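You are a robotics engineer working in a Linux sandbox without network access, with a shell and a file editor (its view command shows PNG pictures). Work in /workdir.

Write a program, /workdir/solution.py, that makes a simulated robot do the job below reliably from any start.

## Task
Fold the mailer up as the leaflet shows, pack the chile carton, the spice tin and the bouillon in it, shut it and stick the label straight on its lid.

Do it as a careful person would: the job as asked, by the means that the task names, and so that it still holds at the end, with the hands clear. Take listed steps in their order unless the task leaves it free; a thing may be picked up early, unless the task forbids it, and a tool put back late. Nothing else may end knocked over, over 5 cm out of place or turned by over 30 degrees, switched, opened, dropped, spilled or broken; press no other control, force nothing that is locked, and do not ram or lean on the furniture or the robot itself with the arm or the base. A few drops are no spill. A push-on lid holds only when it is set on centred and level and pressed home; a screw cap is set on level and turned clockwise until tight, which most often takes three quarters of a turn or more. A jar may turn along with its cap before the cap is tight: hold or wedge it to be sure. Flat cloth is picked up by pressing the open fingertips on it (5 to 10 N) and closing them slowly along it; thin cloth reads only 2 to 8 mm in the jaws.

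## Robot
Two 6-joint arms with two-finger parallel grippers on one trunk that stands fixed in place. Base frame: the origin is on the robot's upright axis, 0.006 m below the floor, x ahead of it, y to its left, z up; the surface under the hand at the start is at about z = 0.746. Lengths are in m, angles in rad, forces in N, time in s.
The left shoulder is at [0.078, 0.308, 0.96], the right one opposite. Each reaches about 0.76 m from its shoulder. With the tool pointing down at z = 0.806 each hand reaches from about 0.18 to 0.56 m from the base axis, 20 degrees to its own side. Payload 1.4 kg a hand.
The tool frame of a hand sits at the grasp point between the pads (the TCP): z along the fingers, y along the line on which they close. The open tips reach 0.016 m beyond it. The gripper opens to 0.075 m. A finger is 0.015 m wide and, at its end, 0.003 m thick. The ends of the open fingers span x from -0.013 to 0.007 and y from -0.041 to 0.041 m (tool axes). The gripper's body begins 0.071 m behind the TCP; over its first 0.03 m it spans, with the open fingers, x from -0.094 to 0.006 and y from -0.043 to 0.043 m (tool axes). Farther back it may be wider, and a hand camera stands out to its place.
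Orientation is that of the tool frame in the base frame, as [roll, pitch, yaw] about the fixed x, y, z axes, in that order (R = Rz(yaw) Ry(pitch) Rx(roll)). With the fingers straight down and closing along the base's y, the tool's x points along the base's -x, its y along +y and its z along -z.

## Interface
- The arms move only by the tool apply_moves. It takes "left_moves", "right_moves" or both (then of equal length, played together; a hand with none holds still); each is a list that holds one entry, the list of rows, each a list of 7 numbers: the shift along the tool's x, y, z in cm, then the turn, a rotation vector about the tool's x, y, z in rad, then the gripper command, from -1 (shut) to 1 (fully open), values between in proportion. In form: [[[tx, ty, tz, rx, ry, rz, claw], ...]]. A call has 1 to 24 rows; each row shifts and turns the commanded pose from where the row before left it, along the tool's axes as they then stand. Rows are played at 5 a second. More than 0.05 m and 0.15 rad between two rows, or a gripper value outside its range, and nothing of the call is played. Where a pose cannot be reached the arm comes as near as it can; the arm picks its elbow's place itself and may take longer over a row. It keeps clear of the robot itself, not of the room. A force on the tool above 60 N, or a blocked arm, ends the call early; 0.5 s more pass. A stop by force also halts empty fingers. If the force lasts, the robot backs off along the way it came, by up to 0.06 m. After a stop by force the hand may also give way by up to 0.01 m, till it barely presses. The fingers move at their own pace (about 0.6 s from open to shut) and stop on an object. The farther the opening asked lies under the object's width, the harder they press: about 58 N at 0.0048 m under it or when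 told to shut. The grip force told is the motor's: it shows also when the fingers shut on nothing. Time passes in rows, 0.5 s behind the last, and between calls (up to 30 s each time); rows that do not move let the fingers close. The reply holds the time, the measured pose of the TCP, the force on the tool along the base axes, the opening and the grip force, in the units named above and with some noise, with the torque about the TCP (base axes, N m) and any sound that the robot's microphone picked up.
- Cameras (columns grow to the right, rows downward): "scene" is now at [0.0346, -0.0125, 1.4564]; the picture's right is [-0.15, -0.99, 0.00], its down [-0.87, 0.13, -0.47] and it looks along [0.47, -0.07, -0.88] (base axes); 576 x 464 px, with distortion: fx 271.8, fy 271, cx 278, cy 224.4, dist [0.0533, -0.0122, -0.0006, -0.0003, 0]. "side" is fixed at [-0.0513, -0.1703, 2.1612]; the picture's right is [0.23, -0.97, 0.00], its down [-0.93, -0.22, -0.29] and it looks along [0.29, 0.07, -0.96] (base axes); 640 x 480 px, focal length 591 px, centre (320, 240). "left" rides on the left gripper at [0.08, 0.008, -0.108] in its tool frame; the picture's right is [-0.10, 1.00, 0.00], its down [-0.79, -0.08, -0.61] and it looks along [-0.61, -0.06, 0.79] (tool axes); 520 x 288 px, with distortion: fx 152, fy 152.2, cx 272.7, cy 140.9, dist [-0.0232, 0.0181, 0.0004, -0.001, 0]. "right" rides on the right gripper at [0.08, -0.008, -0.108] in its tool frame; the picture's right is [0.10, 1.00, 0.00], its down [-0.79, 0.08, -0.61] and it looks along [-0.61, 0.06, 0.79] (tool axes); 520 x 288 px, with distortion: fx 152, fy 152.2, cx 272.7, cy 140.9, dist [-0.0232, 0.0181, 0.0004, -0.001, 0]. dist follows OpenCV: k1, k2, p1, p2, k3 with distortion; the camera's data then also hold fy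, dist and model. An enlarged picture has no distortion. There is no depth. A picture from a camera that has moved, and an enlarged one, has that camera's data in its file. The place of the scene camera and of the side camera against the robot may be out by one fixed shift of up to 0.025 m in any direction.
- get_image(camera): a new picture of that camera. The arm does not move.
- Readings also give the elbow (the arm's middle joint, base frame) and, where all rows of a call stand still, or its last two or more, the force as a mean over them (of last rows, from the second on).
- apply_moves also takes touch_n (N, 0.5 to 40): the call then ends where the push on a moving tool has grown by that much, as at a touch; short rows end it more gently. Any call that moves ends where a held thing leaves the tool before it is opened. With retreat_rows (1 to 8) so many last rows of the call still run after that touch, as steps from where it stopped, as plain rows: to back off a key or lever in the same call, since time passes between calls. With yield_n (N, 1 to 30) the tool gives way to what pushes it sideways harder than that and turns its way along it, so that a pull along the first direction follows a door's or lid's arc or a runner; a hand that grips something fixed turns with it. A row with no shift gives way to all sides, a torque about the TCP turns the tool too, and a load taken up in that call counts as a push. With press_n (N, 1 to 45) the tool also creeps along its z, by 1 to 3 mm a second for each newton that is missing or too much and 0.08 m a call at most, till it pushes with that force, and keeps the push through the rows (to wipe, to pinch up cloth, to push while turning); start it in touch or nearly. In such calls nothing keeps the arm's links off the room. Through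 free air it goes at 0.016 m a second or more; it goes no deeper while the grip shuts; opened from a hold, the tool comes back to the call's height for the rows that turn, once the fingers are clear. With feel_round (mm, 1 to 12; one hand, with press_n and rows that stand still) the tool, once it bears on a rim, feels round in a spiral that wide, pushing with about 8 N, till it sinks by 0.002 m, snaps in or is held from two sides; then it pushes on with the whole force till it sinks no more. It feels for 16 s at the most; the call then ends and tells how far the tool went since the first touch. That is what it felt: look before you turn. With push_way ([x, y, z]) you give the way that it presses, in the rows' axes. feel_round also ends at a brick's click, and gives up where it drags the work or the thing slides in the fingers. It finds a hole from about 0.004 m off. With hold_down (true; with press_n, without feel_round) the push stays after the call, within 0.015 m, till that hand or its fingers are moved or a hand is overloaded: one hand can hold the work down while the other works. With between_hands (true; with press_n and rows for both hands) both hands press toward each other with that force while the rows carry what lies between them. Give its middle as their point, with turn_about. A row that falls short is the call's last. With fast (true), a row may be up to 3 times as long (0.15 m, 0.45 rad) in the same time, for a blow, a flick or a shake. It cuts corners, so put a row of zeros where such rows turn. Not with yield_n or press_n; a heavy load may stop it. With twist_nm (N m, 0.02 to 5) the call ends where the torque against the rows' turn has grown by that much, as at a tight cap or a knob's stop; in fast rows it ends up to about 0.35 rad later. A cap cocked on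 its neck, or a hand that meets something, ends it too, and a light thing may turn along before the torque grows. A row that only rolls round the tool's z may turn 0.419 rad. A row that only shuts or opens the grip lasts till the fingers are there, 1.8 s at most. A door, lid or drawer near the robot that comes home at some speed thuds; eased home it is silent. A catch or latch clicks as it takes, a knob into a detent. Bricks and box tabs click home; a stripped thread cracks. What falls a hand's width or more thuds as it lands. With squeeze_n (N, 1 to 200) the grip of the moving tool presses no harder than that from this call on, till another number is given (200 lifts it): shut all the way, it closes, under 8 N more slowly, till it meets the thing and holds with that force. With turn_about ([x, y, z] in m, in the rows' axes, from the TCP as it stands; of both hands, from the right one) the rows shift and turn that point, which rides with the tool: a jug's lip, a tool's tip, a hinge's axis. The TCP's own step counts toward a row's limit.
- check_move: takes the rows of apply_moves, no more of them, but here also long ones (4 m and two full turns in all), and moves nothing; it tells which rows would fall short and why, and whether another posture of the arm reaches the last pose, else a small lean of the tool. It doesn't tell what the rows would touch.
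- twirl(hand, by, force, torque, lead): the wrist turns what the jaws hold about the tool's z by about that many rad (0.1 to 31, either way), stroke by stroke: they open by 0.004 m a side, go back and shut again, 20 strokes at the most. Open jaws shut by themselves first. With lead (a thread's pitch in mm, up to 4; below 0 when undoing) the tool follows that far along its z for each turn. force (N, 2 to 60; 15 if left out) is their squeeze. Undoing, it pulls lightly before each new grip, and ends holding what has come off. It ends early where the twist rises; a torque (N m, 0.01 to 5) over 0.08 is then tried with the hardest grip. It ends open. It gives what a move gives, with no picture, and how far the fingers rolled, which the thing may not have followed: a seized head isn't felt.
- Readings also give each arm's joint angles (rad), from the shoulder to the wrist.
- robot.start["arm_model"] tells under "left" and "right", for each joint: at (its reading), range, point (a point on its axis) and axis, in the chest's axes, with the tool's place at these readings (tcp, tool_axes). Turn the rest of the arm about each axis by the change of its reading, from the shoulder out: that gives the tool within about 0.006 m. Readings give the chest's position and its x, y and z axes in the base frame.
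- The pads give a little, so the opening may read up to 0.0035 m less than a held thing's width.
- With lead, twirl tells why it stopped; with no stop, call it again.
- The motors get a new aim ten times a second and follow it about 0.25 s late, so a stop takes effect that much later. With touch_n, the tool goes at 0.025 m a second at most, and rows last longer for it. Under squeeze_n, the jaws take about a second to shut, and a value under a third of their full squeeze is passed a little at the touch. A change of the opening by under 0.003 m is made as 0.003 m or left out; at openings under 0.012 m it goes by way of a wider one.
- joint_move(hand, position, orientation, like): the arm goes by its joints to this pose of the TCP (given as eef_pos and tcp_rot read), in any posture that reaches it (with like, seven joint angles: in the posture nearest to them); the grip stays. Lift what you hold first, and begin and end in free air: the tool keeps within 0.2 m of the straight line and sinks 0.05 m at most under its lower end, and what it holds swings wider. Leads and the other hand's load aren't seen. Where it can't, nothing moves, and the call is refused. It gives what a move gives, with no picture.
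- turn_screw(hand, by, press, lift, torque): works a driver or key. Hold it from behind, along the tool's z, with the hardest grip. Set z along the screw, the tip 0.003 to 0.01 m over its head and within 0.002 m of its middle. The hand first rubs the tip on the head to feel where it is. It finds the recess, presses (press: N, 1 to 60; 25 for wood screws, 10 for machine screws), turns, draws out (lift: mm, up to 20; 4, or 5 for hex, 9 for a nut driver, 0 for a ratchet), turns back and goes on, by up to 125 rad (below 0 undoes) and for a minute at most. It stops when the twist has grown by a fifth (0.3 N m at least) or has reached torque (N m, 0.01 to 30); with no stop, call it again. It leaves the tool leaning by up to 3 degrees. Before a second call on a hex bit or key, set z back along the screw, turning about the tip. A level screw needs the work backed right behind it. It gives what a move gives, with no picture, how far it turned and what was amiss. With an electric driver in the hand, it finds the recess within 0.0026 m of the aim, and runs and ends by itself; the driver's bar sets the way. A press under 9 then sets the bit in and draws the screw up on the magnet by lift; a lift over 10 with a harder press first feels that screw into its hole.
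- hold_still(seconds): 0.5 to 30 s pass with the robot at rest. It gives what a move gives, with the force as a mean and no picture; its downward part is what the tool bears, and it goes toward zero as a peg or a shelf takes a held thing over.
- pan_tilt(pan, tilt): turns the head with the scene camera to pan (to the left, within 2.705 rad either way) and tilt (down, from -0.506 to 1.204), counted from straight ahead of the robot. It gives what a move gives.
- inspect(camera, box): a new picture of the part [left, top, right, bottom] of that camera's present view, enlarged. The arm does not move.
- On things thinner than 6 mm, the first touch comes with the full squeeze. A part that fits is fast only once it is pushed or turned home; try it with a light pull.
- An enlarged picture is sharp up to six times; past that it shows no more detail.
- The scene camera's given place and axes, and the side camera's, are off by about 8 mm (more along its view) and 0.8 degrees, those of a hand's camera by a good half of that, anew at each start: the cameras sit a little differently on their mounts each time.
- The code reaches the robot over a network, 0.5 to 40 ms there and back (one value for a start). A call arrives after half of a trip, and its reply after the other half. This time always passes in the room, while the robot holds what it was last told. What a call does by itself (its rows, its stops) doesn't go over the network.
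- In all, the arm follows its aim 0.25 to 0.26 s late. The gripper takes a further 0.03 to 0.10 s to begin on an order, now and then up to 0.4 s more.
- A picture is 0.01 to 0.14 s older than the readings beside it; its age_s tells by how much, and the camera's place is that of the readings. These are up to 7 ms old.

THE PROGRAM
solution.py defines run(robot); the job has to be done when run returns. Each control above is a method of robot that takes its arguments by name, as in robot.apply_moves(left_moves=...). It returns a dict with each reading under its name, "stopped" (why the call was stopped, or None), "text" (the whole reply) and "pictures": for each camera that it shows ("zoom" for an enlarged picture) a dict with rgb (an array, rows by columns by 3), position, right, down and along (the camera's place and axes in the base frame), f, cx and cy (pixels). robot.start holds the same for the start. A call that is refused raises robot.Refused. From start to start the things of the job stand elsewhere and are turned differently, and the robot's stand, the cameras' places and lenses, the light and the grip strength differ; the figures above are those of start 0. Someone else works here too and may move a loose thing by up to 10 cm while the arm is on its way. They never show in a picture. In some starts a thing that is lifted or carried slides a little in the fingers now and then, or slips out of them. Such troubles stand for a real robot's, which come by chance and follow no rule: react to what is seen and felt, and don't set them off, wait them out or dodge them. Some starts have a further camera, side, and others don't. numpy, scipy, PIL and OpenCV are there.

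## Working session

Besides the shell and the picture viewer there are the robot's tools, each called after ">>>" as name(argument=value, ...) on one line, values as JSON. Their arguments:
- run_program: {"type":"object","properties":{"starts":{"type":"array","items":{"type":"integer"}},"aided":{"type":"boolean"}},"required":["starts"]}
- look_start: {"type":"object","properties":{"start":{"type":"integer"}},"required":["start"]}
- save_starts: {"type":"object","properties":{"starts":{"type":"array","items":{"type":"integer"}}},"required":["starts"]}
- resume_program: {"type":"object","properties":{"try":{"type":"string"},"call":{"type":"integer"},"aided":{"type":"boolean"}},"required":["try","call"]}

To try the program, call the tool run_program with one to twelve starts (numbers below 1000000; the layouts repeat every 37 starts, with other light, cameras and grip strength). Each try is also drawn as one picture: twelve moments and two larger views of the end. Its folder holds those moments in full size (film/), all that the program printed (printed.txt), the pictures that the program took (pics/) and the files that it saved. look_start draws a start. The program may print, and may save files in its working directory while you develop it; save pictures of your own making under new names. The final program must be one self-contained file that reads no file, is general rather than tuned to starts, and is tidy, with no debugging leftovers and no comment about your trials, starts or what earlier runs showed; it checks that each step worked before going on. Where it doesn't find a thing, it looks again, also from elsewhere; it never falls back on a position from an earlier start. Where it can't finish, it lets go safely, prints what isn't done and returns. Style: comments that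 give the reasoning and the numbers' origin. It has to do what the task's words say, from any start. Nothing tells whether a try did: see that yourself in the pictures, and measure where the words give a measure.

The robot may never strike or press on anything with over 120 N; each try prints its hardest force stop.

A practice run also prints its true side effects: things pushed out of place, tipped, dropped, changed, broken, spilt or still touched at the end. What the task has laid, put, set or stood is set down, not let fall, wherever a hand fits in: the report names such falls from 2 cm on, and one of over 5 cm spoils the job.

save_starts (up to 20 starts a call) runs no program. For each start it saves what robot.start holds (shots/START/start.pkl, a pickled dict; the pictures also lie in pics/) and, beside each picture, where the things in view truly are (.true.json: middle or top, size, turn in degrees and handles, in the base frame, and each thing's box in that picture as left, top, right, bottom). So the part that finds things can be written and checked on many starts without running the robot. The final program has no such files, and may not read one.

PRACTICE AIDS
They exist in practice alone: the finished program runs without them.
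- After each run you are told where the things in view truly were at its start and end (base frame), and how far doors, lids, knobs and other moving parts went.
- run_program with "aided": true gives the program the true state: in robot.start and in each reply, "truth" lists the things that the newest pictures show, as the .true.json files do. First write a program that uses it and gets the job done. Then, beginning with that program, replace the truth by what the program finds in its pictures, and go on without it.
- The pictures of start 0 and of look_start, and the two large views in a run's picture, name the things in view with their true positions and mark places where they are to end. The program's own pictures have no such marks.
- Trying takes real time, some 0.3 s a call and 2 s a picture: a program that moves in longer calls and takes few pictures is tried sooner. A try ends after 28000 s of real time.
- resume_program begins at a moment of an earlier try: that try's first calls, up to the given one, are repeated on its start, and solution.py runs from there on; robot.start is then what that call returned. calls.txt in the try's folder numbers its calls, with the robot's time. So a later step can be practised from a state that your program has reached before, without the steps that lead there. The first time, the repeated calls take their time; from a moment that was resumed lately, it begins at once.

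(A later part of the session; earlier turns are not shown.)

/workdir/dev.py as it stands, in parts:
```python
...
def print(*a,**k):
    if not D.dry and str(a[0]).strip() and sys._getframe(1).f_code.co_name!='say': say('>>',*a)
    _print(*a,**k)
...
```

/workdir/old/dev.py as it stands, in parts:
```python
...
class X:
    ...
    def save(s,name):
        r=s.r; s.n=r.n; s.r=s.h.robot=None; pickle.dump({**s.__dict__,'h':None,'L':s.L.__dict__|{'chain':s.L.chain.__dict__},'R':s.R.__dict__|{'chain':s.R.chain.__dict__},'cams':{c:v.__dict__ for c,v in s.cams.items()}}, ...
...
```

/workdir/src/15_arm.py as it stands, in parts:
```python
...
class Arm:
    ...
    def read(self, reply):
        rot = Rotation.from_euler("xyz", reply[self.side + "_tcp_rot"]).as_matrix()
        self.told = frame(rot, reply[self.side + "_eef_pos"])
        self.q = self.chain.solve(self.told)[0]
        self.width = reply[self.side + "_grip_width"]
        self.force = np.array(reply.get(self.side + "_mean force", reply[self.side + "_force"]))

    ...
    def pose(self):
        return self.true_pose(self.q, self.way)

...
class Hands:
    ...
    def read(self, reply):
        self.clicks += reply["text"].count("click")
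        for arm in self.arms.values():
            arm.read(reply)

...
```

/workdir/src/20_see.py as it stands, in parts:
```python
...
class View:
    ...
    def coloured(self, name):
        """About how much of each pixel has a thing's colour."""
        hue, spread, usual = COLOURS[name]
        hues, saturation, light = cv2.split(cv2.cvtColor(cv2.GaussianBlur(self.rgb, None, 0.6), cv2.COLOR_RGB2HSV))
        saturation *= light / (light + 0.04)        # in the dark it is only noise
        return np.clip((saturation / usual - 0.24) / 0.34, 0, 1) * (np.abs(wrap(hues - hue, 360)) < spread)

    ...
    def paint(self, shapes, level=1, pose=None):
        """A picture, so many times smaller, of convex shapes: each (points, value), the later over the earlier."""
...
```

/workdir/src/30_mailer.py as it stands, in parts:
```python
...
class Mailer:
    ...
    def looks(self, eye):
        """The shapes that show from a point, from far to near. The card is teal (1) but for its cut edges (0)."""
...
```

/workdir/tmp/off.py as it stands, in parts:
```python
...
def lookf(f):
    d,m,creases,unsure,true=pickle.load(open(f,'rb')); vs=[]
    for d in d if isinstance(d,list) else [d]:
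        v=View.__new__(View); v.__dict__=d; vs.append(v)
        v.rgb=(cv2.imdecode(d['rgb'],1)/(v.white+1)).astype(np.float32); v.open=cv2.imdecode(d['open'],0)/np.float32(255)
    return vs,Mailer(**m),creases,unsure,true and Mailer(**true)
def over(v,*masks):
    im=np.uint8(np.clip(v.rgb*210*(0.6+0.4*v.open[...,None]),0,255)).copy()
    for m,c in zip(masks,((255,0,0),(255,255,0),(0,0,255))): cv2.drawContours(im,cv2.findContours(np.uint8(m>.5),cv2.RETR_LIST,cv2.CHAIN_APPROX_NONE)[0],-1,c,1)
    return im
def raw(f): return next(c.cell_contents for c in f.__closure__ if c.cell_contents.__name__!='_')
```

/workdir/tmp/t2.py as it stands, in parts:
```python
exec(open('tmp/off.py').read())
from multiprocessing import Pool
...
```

>>> run_program(starts=[35,4], aided=true)

```text
start 35: the program ran to its end; ended at 371 s after 215 calls; force stops 0; side effects: kit cubes broken; picture: runs/086_start35/film.png
truly, at the start (base frame, m): mailer middle [0.319, -0.077, 0.732], turned -129.0 degrees; chile carton middle [0.525, 0.228, 0.74], turned -115.0 degrees; mailer inside top [0.322, -0.079, 0.734], turned -129.0 degrees; spice tin middle [0.315, 0.189, 0.739], turned 25.0 degrees; bouillon middle [0.526, -0.418, 0.739], turned 47.0 degrees; label middle [0.338, -0.52, 0.806], turned -81.0 degrees; label feeder middle [0.371, -0.515, 0.768], turned -81.0 degrees; mailer front wall middle [0.243, -0.015, 0.732], turned to 0.0 degrees (shut 90.0, open 0.0); mailer left front ear middle [0.326, 0.085, 0.732], turned to -0.0 degrees (shut 90.0, open 0.0); mailer left outer wall middle [0.404, 0.028, 0.732], turned to 0.0 degrees (shut 90.0, open 0.0); mailer left wall top middle [0.426, 0.055, 0.732], turned to 0.0 degrees (shut 90.0, open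 0.0); mailer left inner wall middle [0.448, 0.082, 0.732], turned to 0.0 degrees (shut 90.0, open 0.0); mailer right front ear middle [0.162, -0.117, 0.732], turned to -0.0 degrees (shut 90.0, open 0.0); mailer left back ear middle [0.476, -0.037, 0.732], turned to 0.0 degrees (shut 90.0, open 0.0); mailer back wall middle [0.395, -0.139, 0.732], turned to -0.0 degrees (shut 90.0, open 0.0); mailer right outer wall middle [0.234, -0.182, 0.732], turned to 0.0 degrees (shut 90.0, open 0.0)
truly, at the end (base frame, m): mailer middle [0.319, -0.077, 0.732], turned -129.0 degrees; chile carton middle [0.521, 0.313, 0.74], turned -118.0 degrees; mailer inside top [0.322, -0.079, 0.734], turned -129.0 degrees; spice tin middle [0.315, 0.189, 0.739], turned 25.0 degrees; bouillon middle [0.526, -0.417, 0.739], turned 47.0 degrees; label middle [0.338, -0.52, 0.806], turned -81.0 degrees; mailer right back ear middle [0.312, -0.239, 0.732], turned to 0.0 degrees (shut 90.0, open 0.0); mailer right lid wing middle [0.399, -0.29, 0.732], turned to 0.0 degrees (shut 90.0, open 0.0); label feeder middle [0.371, -0.515, 0.768], turned -81.0 degrees; mailer right inner wall middle [0.19, -0.235, 0.732], turned to 0.0 degrees (shut 90.0, open 0.0); mailer right wall top middle [0.212, -0.209, 0.732], turned to 0.0 degrees (shut 90.0, open 0.0); mailer right outer wall middle [0.234, -0.182, 0.732], turned to 0.0 degrees (shut 90.0, open 0.0); mailer lid middle [0.47, -0.199, 0.732], turned to 0.0 degrees (shut 90.0, open 0.0); mailer back wall middle [0.395, -0.139, 0.732], turned to -0.0 degrees (shut 90.0, open 0.0); mailer tuck flap middle [0.542, -0.258, 0.732], turned to -0.0 degrees (shut 90.0, open 0.0); mailer left front ear middle [0.326, 0.085, 0.732], turned to -0.0 degrees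 (shut 90.0, open 0.0)
truly, parts that move: mailer front wall turns from 90 (shut) to 0 (open) degrees: 0 at the start, 0 to 0 on the way, 0 at the end; mailer left front ear turns from 90 (shut) to 0 (open) degrees: -0 at the start, -0 to -0 on the way, -0 at the end; mailer left outer wall turns from 90 (shut) to 0 (open) degrees: 0 at the start, 0 to 0 on the way, 0 at the end; mailer left wall top turns from 90 (shut) to 0 (open) degrees: 0 at the start, 0 to 0 on the way, 0 at the end; mailer left inner wall turns from 90 (shut) to 0 (open) degrees: 0 at the start, 0 to 0 on the way, 0 at the end; mailer right front ear turns from 90 (shut) to 0 (open) degrees: -0 at the start, -0 to -0 on the way, -0 at the end; mailer left back ear turns from 90 (shut) to 0 (open) degrees: 0 at the start, 0 to 0 on the way, 0 at the end; mailer back wall turns from 90 (shut) to 0 (open) degrees: -0 at the start, -0 to -0 on the way, -0 at the end
left 60.0>60.1/0 50.0>49.9/0 44.0>44.0/0 38.0>38.1/0 30.0>29.9/0 38.0>38.1/0 50.0>49.9/0 60.0>60.1/0 75.0>75.0/0 | 57.0>57.2/0 50.0>51.3/0 75.0>75.0/0 44.0>45.5/0
right 60.0>60.1/0 50.0>49.9/0 44.0>44.0/0 38.0>38.1/0 30.0>29.9/0 38.0>38.1/0 50.0>49.9/0 60.0>60.1/0 75.0>75.0/0 | 57.0>57.0/0 50.0>51.0/0 75.0>75.0/0 44.0>45.3/0
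chile carton left 58.0>59.0/0 50.0>49.9/0@6.5 z740 ; 58.0>57.6/0 51.4>51.7/0@12 z740 ; 58.0>57.2/0 50.8>50.2/0@6.5 z740 ; 58.0>57.2/0 50.8>51.3/0@12 z740 ; 58.0>57.2/0 50.8>51.9/0@12 z740 ; 58.0>57.2/0 49.8>50.2/0@6.5 z740 ; 58.0>57.2/0 49.8>51.3/0@12 z740 ;
bouillon right 52.0>52.8/0 44.2>44.9/9@6.5 z758 ; 52.0>50.8/0 46.2>47.7/0@12 z739 ; 52.0>51.0/1 45.0>44.4/2@6.5 z739 ; 52.0>51.3/0 44.7>44.7/0@12 z739 ; 52.0>53.7/0 42.3>42.0/0@12 z739 ; 52.0>53.0/0 42.0>40.9/0@6.5 z739 ; 52.0>51.0/0 44.0>45.3/0@12 z739 ;

start 4: the program ran to its end; ended at 379 s after 226 calls; force stops 0; side effects: kit chiles broken; picture: runs/086_start4/film.png
truly, at the start (base frame, m): mailer middle [0.448, -0.158, 0.737], turned -106.0 degrees; chile carton middle [0.517, 0.203, 0.744], turned -83.0 degrees; mailer inside top [0.452, -0.159, 0.738], turned -106.0 degrees; spice tin middle [0.409, 0.162, 0.744], turned -115.0 degrees; bouillon middle [0.311, -0.468, 0.743], turned -2.0 degrees; label middle [0.435, -0.486, 0.81], turned -89.0 degrees; mailer left front ear middle [0.391, -0.006, 0.737], turned to -0.0 degrees (shut 90.0, open 0.0); mailer front wall middle [0.354, -0.131, 0.737], turned to 0.0 degrees (shut 90.0, open 0.0); mailer right front ear middle [0.32, -0.256, 0.737], turned to -0.0 degrees (shut 90.0, open 0.0); mailer right inner wall middle [0.392, -0.354, 0.737], turned to 0.0 degrees (shut 90.0, open 0.0); mailer right wall top middle [0.402, -0.321, 0.737], turned to 0.0 degrees (shut 90.0, open 0.0); mailer right outer wall middle [0.411, -0.287, 0.737], turned to 0.0 degrees (shut 90.0, open 0.0); mailer left outer wall middle [0.485, -0.028, 0.737], turned to 0.0 degrees (shut 90.0, open 0.0); mailer left wall top middle [0.495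, 0.006, 0.737], turned to 0.0 degrees (shut 90.0, open 0.0); mailer left inner wall middle [0.504, 0.039, 0.737], turned to 0.0 degrees (shut 90.0, open 0.0); label feeder middle [0.468, -0.485, 0.773], turned -89.0 degrees
truly, at the end (base frame, m): mailer middle [0.448, -0.158, 0.737], turned -106.0 degrees; chile carton middle [0.513, 0.205, 0.744], turned -83.0 degrees; mailer inside top [0.452, -0.159, 0.738], turned -106.0 degrees; spice tin middle [0.409, 0.162, 0.744], turned -115.0 degrees; bouillon middle [0.309, -0.466, 0.743], turned -4.0 degrees; label middle [0.435, -0.486, 0.81], turned -89.0 degrees; mailer right inner wall middle [0.392, -0.354, 0.737], turned to 0.0 degrees (shut 90.0, open 0.0); mailer right front ear middle [0.32, -0.256, 0.737], turned to -0.0 degrees (shut 90.0, open 0.0); mailer right wall top middle [0.402, -0.321, 0.737], turned to 0.0 degrees (shut 90.0, open 0.0); mailer right outer wall middle [0.411, -0.287, 0.737], turned to 0.0 degrees (shut 90.0, open 0.0); label feeder middle [0.468, -0.485, 0.773], turned -89.0 degrees; mailer right back ear middle [0.506, -0.309, 0.737], turned to 0.0 degrees (shut 90.0, open 0.0); mailer front wall middle [0.354, -0.131, 0.737], turned to 0.0 degrees (shut 90.0, open 0.0); mailer back wall middle [0.543, -0.184, 0.737], turned to -0.0 degrees (shut 90.0, open 0.0); mailer right lid wing middle [0.605, -0.322, 0.737], turned to 0.0 degrees (shut 90.0, open 0.0); mailer left front ear middle [0.391, -0.006, 0.737], turned to -0.0 degrees (shut 90.0, open 0.0)
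truly, parts that move: mailer left front ear turns from 90 (shut) to 0 (open) degrees: -0 at the start, -0 to -0 on the way, -0 at the end; mailer front wall turns from 90 (shut) to 0 (open) degrees: 0 at the start, 0 to 0 on the way, 0 at the end; mailer right front ear turns from 90 (shut) to 0 (open) degrees: -0 at the start, -0 to -0 on the way, -0 at the end; mailer right inner wall turns from 90 (shut) to 0 (open) degrees: 0 at the start, 0 to 0 on the way, 0 at the end; mailer right wall top turns from 90 (shut) to 0 (open) degrees: 0 at the start, 0 to 0 on the way, 0 at the end; mailer right outer wall turns from 90 (shut) to 0 (open) degrees: 0 at the start, 0 to 0 on the way, 0 at the end; mailer left outer wall turns from 90 (shut) to 0 (open) degrees: 0 at the start, 0 to 0 on the way, 0 at the end; mailer left wall top turns from 90 (shut) to 0 (open) degrees: 0 at the start, 0 to 0 on the way, 0 at the end
left 60.0>60.0/0 50.0>49.9/0 44.0>43.9/0 38.0>37.9/0 30.0>30.0/0 38.0>37.9/0 50.0>49.9/0 60.0>60.0/0 75.0>75.0/0 | 57.0>55.9/0 50.0>49.9/0 75.0>75.0/0 44.0>45.0/0
right 60.0>60.0/0 50.0>49.9/0 44.0>43.9/0 38.0>37.9/0 30.0>30.0/0 38.0>37.9/0 50.0>49.9/0 60.0>60.0/0 75.0>75.0/0 | 57.0>57.0/0 50.0>51.0/0 75.0>75.0/0 44.0>45.0/0
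chile carton left 58.0>57.0/0 52.0>51.3/2@6.5 z765 ; 58.0>57.4/0 51.6>51.6/1@12 z769 ; 58.0>56.5/0 51.5>51.2/3@6.5 z767 ; 58.0>57.1/0 50.9>49.9/7@12 z768 ; 58.0>56.9/0 51.1>51.2/1@12 z767 ; 58.0>59.1/0 47.9>47.7/0@6.5 z744 ; 58.0>59.7/0 47.3>47.7/0@12 z744 ;
bouillon right 52.0>51.2/0 45.8>46.2/6@6.5 z772 ; 52.0>51.2/0 45.8>46.0/5@12 z771 ; 52.0>52.9/0 43.1>45.1/9@6.5 z771 ; 52.0>53.2/0 42.8>44.9/9@12 z770 ; 52.0>50.8/0 45.2>45.7/4@12 z771 ; 52.0>50.7/0 44.3>45.4/4@6.5 z771 ; 52.0>53.7/0 41.3>44.2/9@12 z771 ;
```

```bash
cd /workdir; sed -n '/^class Mover/,$p' src/45_move.py; cat tmp/t2.out; grep -h crack runs/086*/log.txt
```

```text
class Mover:
    """Plans and plays moves that keep clear of the room and of the other arm."""

    def __init__(self, hands, room):
        self.hands, self.room, self.mailer = hands, room, room.mailer
        self.left, self.right = hands.left, hands.right
        self.steadying = None       # the arm that last held the mailer for the other

    def other(self, arm):
        return self.left if arm is self.right else self.right

    def balls_of(self, arm, steps=None):
        """The balls that cover an arm along some steps, or else as it stands: in its true and in its commanded postures."""
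        states = [(arm.roughly(step.pose)[0], step.push) for step in steps or ()] or [(arm.aim, arm.push)]
        real, commanded = [q for q, _ in states], [q + arm.lead_for(q, push) for q, push in states if is_firm(push)]
        return [np.reshape([arm_balls(arm, q) for q in postures], (-1, len(BALL_RADII), 3)) for postures in (real, commanded)]

    def strains(self, arm, steps, touch={}, beside=None):
        """The worst strains along some steps. `beside` are steps that the other arm takes meanwhile or later."""
        other, opening, worst = self.other(arm), (arm.claw + 1) * 0.0375, {}
        others = self.balls_of(other, beside)
        swept = [flap for step in beside or () if step.folds for flap in raised_flaps(self.mailer, step.folds)]
        for step in steps:
            opening = opening if step.opening is None else step.opening
            q, margin = arm.roughly(step.pose)
            flaps = raised_flaps(self.mailer, step.folds) + (swept if step is steps[-1] else [])
            strains = self.room.strains(arm, step.pose, q, opening, flaps, others, touch)
            if is_firm(step.push):
                # The robot checks its commanded posture, which under a firm push is well off the true one.
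                strains |= self.room.body_strains(arm_balls(arm, q + arm.lead_for(q, step.push)), others, real=False)
            for name, strain in (strains | {"reach": 150 * max(0.12 - margin, 0)}).items():
                worst[name] = max(worst.get(name, 0), strain)
        return worst

    def plan(self, manoeuvre, beside=None):
        """Choose a manoeuvre's settings; gives the strain that is left."""
        def cost(settings):
            return sum(self.strains(manoeuvre.arm, manoeuvre.make(**settings), manoeuvre.touch, beside).values())

        manoeuvre.settings = search(cost, manoeuvre.free, manoeuvre.settings)
        return cost(manoeuvre.settings)

    def easiest(self, manoeuvres):
        strains = {manoeuvre: self.plan(manoeuvre) for manoeuvre in manoeuvres}
        best = min(strains, key=lambda manoeuvre: strains[manoeuvre] + reluctance(manoeuvre.free, manoeuvre.settings))
        return strains[best], best

    def steps_for(self, manoeuvre, beside=None):
        self.plan(manoeuvre, beside)
        return manoeuvre.steps()

    def rest_pose(self, arm):
        return frame(pointing(-EZ, -EX), (0.3, -arm.sign * 0.36, self.room.table + 0.2))

    def way_strains(self, arm, postures, opening):
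        """The strains all along a way through some postures."""
        flaps, others = raised_flaps(self.mailer), self.balls_of(self.other(arm))
        passed = [q for a, b in zip(postures, postures[1:]) for q in np.linspace(a, b, int(np.abs(b - a).max() / 0.06) + 2)]
        poses = [arm.chain.pose(q + arm.offsets) @ TIP for q in passed]
        lowest = min(poses[0][2, 3], poses[-1][2, 3], self.room.table + 0.04) - 5 * MM
        return np.array([max(lowest - pose[2, 3], 0) / MM + sum(self.room.strains(arm, pose, q, opening, flaps, others, load=arm.load).values())
                         for pose, q in zip(poses, passed)])

    def clear_way(self, arm, pose, opening):
        """The postures to pass on the way to a pose. Plain ways are tried first, then ways over random places near
        both ends, and then the best one is varied, till no part of it is tighter than its ends."""
        def allowed(q):
            return np.clip(q, *(arm.chain.limits + (0.12, -0.12)).T)

        def aside(at, back=0.09, shift=(0, 0, 0)):
            return allowed(arm.roughly(shifted(at @ frame(pos=-back * EZ), shift))[0])

        def anywhere(at):
            return aside(at, random.uniform(0, 0.12), random.uniform((-0.08, -0.1, 0), (0.03, 0.1, 0.12)))

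        def ways():
            over = [aside(end, 0, (max(here[2, 3], pose[2, 3]) + 0.025 - end[2, 3]) * EZ) for end in (here, pose)]
            yield from ([], over, [aside(pose)], [aside(here)], [aside(here), aside(pose)], [aside(here), home, aside(pose)])
            yield from ([anywhere(here), *[home][:count % 2], anywhere(pose)] for count in range(20))
            yield from ([allowed(q + random.normal(0, 0.15, 6) * (random.random() < 0.6)) for q in best or [home]] for _ in range(80))

        here, home, random = arm.goal, arm.roughly(self.rest_pose(arm))[0], np.random.default_rng(0)
        least, best = np.inf, None
        for way in (way for way in ways() if all(arm.chain.solve(arm.chain.pose(q))[1] > 0.05 for q in way)):
            strains = self.way_strains(arm, [arm.aim, *way, arm.roughly(pose)[0]], opening)
            if np.all(strains < 2 + np.maximum(np.minimum.accumulate(strains), np.minimum.accumulate(strains[::-1])[::-1])):
                return way
            if strains @ strains + 5 * len(strains) < least:
                least, best = strains @ strains + 5 * len(strains), way
        return best

    def travel(self, arm, pose, opening=None, rest=0):
        """Go through free air to a pose."""
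        way, arm.trim = self.clear_way(arm, pose, max(arm.width, (arm.claw + 1) * 0.0375, opening or 0)), np.zeros(6)
        self.move(arm, [Step(via, opening=opening) for via in (*map(arm.true_pose, way), pose)], pace=0.04, by_joints=True, rest=rest)

    def reach(self, arm, step):
        self.travel(arm, step.pose, step.opening, rest=1)
        if np.linalg.norm(arm.pose[:3, 3] - arm.goal[:3, 3]) > 0.015:
            raise Trouble(f"something is in the {arm.side} hand's way")

    def parked(self, arm):
        return np.allclose(arm.goal, self.rest_pose(arm), atol=0.03)

    def park(self, *arms):
        for arm in arms:
            if not self.parked(arm):
                self.travel(arm, self.rest_pose(arm), rest=2)

    def let_go(self, arm):
        opened = [Step(arm.goal, opening=arm.width + 0.028, rows=4)] * arm.holding
        lifted = Step(shifted(arm.goal, (0.085 if arm.holding else 0.03) * EZ), rows=2)
        self.hands.move({arm: [Step(arm.goal, NO_PUSH, rows=3), *opened, lifted]}, rest=0)
        arm.holding = False

    def withdraw(self, *arms):
        """Let go and park; a hand that holds the mailer down goes last. An arm that is stopped tries again after the other."""
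        for arm in 3 * sorted(arms, key=lambda arm: arm is self.steadying):
            if not self.parked(arm):
                self.let_go(arm)
                with suppress(Trouble):
                    self.park(arm)
        if not all(map(self.parked, arms)):
            raise Trouble("the arms cannot get clear")

    def move_both(self, paths, **options):
        if min(arm.roughly(step.pose)[1] for arm, steps in paths.items() for step in steps) < -0.08:
            raise Trouble("that is out of reach")
        stopped = self.hands.move(paths, **options)
        if stopped:
            self.room.caution += 5 * MM * ("meet" in stopped or "reach" in stopped)
            raise Trouble(stopped)

    def move(self, arm, steps, **options):
        self.move_both({arm: steps}, **options)

    def rub(self, steps):
        """Take one step with card sliding between the fingers, which the robot takes for a lost load and stops."""
        for _ in range(4):
            try:
                return self.move_both({arm: [step] for arm, step in steps.items()})
            except Trouble as trouble:
                if "left the tool" not in str(trouble):
                    raise

    def bear_on(self, steps, ways, leads):
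        """Take a step with one or both arms against springs of uncertain force. The arms are soft, so each aims
        ahead by its lead; that grows here as long as the hand is found off along one of its ways."""
        for _ in range(4):
            self.rub({arm: moved([step], leads.setdefault(arm, np.zeros(3)))[0] for arm, step in steps.items()})
            short = {arm: ways[arm] @ (step.pose - arm.pose)[:3, 3] for arm, step in steps.items()}
            off = [arm for arm in steps if np.abs(short[arm]).max() > 2.8 * MM]
            if not off:
                break
            for arm in off:     # correcting all of it would make the joints hunt
                leads[arm] = np.clip(leads[arm] + 0.7 * np.clip(short[arm], -9 * MM, 9 * MM) @ ways[arm], -0.028, 0.028)
        for step in steps.values():
            self.mailer.angles |= step.folds or {}

    def perform(self, manoeuvre):
        first, *steps = self.steps_for(manoeuvre)
        self.reach(manoeuvre.arm, first)
        self.move(manoeuvre.arm, steps, rest=0)
        manoeuvre.performed = True
        self.park(manoeuvre.arm)

    def grip(self, arm, force):
        arm.claw, arm.holding = -1.0, True
        self.move(arm, [Step(arm.goal, rows=5)], squeeze_n=force)

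    def wait(self, seconds):
        self.hands.robot.hold_still(seconds=seconds)


0 match pct [0.54 0.8  0.88 0.95 0.98] pos [1.2  2.04 2.5 ] yaw [0.14 0.38 0.72] ang [ 1.5   3.22  4.32 13.49]
1 match pct [0.56 0.83 0.88 0.95 0.98] pos [1.19 2.01 2.51] yaw [0.15 0.38 0.72] ang [ 1.5   3.22  4.28 12.46]
084_start12/look863.pkl [ 0.85  0.75  0.75 28.21] [ 0.88  0.95  0.89 28.51]
085_start2/look831.pkl [0.84 2.15 0.18 1.2 ] [0.84 2.15 0.17 1.2 ]
085_start2/look835.pkl [0.87 2.06 0.19 1.13] [0.87 2.04 0.18 1.12]
085_start2/look855.pkl [0.85 2.55 0.   2.9 ] [0.85 2.55 0.   2.91]
085_start2/look859.pkl [0.85 2.53 0.   3.08] [0.85 2.53 0.01 3.08]
085_start2/look862.pkl [0.85 2.45 0.21 2.85] [0.85 2.45 0.21 2.84]
085_start2/look884.pkl [0.79 1.51 0.92 6.12] [0.84 1.19 0.74 4.96]
085_start2/look887.pkl [0.78 1.56 0.94 6.01] [0.83 1.25 0.73 4.97]
085_start2/look890.pkl [ 0.54  3.76  1.74 50.66] [ 0.56  3.47  1.87 50.91]
085_start2/look897.pkl [0.77 2.01 0.13 2.45] [0.77 2.01 0.14 2.45]
085_start2/look901.pkl [0.78 1.99 0.09 2.42] [0.78 1.98 0.1  2.4 ]
085_start2/look905.pkl [0.8  2.02 0.1  2.56] [0.8  2.01 0.1  2.56]
085_start24/look690.pkl [ 0.96  1.03  0.06 18.47] [ 0.96  1.02  0.03 12.81]
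!! 195 heard: crack
!! 171 heard: crack stopped in row 5 (left hand): the held thing left the tool; the commanded pose is now the measured one
```

```bash
cd /workdir && cat > tmp/t1.py <<'E'
exec(open('tmp/off.py').read())
vs,m,creases,unsure,true=lookf(f'runs/085_start2/look897.pkl')
v=vs[0]; match,seen=raw(fit_mailer)(vs,m,creases,unsure)
h,s,l=cv2.split(cv2.cvtColor(cv2.GaussianBlur(v.rgb,None,0.6),cv2.COLOR_RGB2HSV))
g=lambda a:np.uint8(np.clip(a,0,1)*255)[...,None].repeat(3,2)
Image.fromarray(np.hstack([over(v,v.paint(seen.looks(v.pose[:3,3]))),g(v.coloured('mailer')*(0.4+0.6*v.open))])).save('tmp/o.png')
print(v.size,v.white,[ (int(h[y,x]),round(float(s[y,x]),2),round(float(l[y,x]),2)) for x,y in ((300,170),(200,380),(180,290),(370,300),(300,235))])
E
python3 tmp/t1.py; grep -n "def view" -A32 src/40_eyes.py | cut -d- -f2- | cut -c1-170
```

```text
[576 461] [198. 183. 172.] [(174, 0.62, 0.52), (172, 0.61, 0.39), (164, 0.63, 0.11), (170, 0.53, 0.28), (166, 0.63, 0.11)]
151:    def view(self, arm=None, points=None, wanted=()):
        """A picture from a hand or else the head; with points, an enlarged one of the part that holds them."""
        camera = arm.side if arm else "scene"
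        whole = self.whole.get(camera)
        if points is None:
            picture = self.hands.robot.get_image(camera=camera)["pictures"][camera]
        else:
            pixels = whole.project(points, self.camera_pose(arm))
            box = np.clip([pixels.min(0), pixels.max(0)], [(0, 0), (20, 20)], [whole.size - 20, whole.size])
            picture = self.hands.robot.inspect(camera=camera, box=box.astype(int).ravel().tolist())["pictures"]["zoom"]
        view = View(picture, whole and whole.white)
        self.whole.setdefault(camera, view)
        if arm and not whole:
            arm.mount = inverse(arm.told @ TIP) @ view.told
        view.pose = self.camera_pose(arm)
        return self.hide(view, wanted, arm)

    def hide(self, view, wanted, own=None):
        """Mark what the robot covers, and all things but the wanted ones."""
        shapes = [thing.corners(5 * MM + self.room.slack / 3) for name, thing in self.room.things.items() if name not in wanted]
        if own is None:
            shapes += [grid_mm((0, 168), (y, y + 150), (920,)) for y in range(-450, 450, 150)]
            shapes += [carry(inverse(flap.back), PANELS[flap.name][3]) for flap in raised_flaps(self.room.mailer) if wanted]
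        for arm in self.hands.arms.values():
            points = carry(arm.pose, HAND_POINTS + arm.width * HAND_SPREAD)
            parts = [(points[finger], 2 * MM if arm is own else 5 * MM) for finger in FINGERS]
            if arm is not own:
                balls, (_, joints, axes) = arm_balls(arm, arm.q + arm.offsets), arm.chain.links(arm.q + arm.offsets)
                crook = joints[2] + 0.07 * unit(np.cross(joints[3] - joints[2], axes[2]))       # the forearm is L-shaped
                parts += [(points[FINGERS[1][-1] + 1:], 8 * MM), (balls[9:14], BALL_RADII[9:14, None, None] + 0.012),
                          (np.array([crook, joints[3]]), 0.04), (np.array([crook, *joints[1:3]]), 0.045)]
            shapes += [around(middles, size + (arm is not own) * self.room.slack / 3) for middles, size in parts]
        view.open = 1 - view.paint([(shape, 1) for shape in shapes])
```

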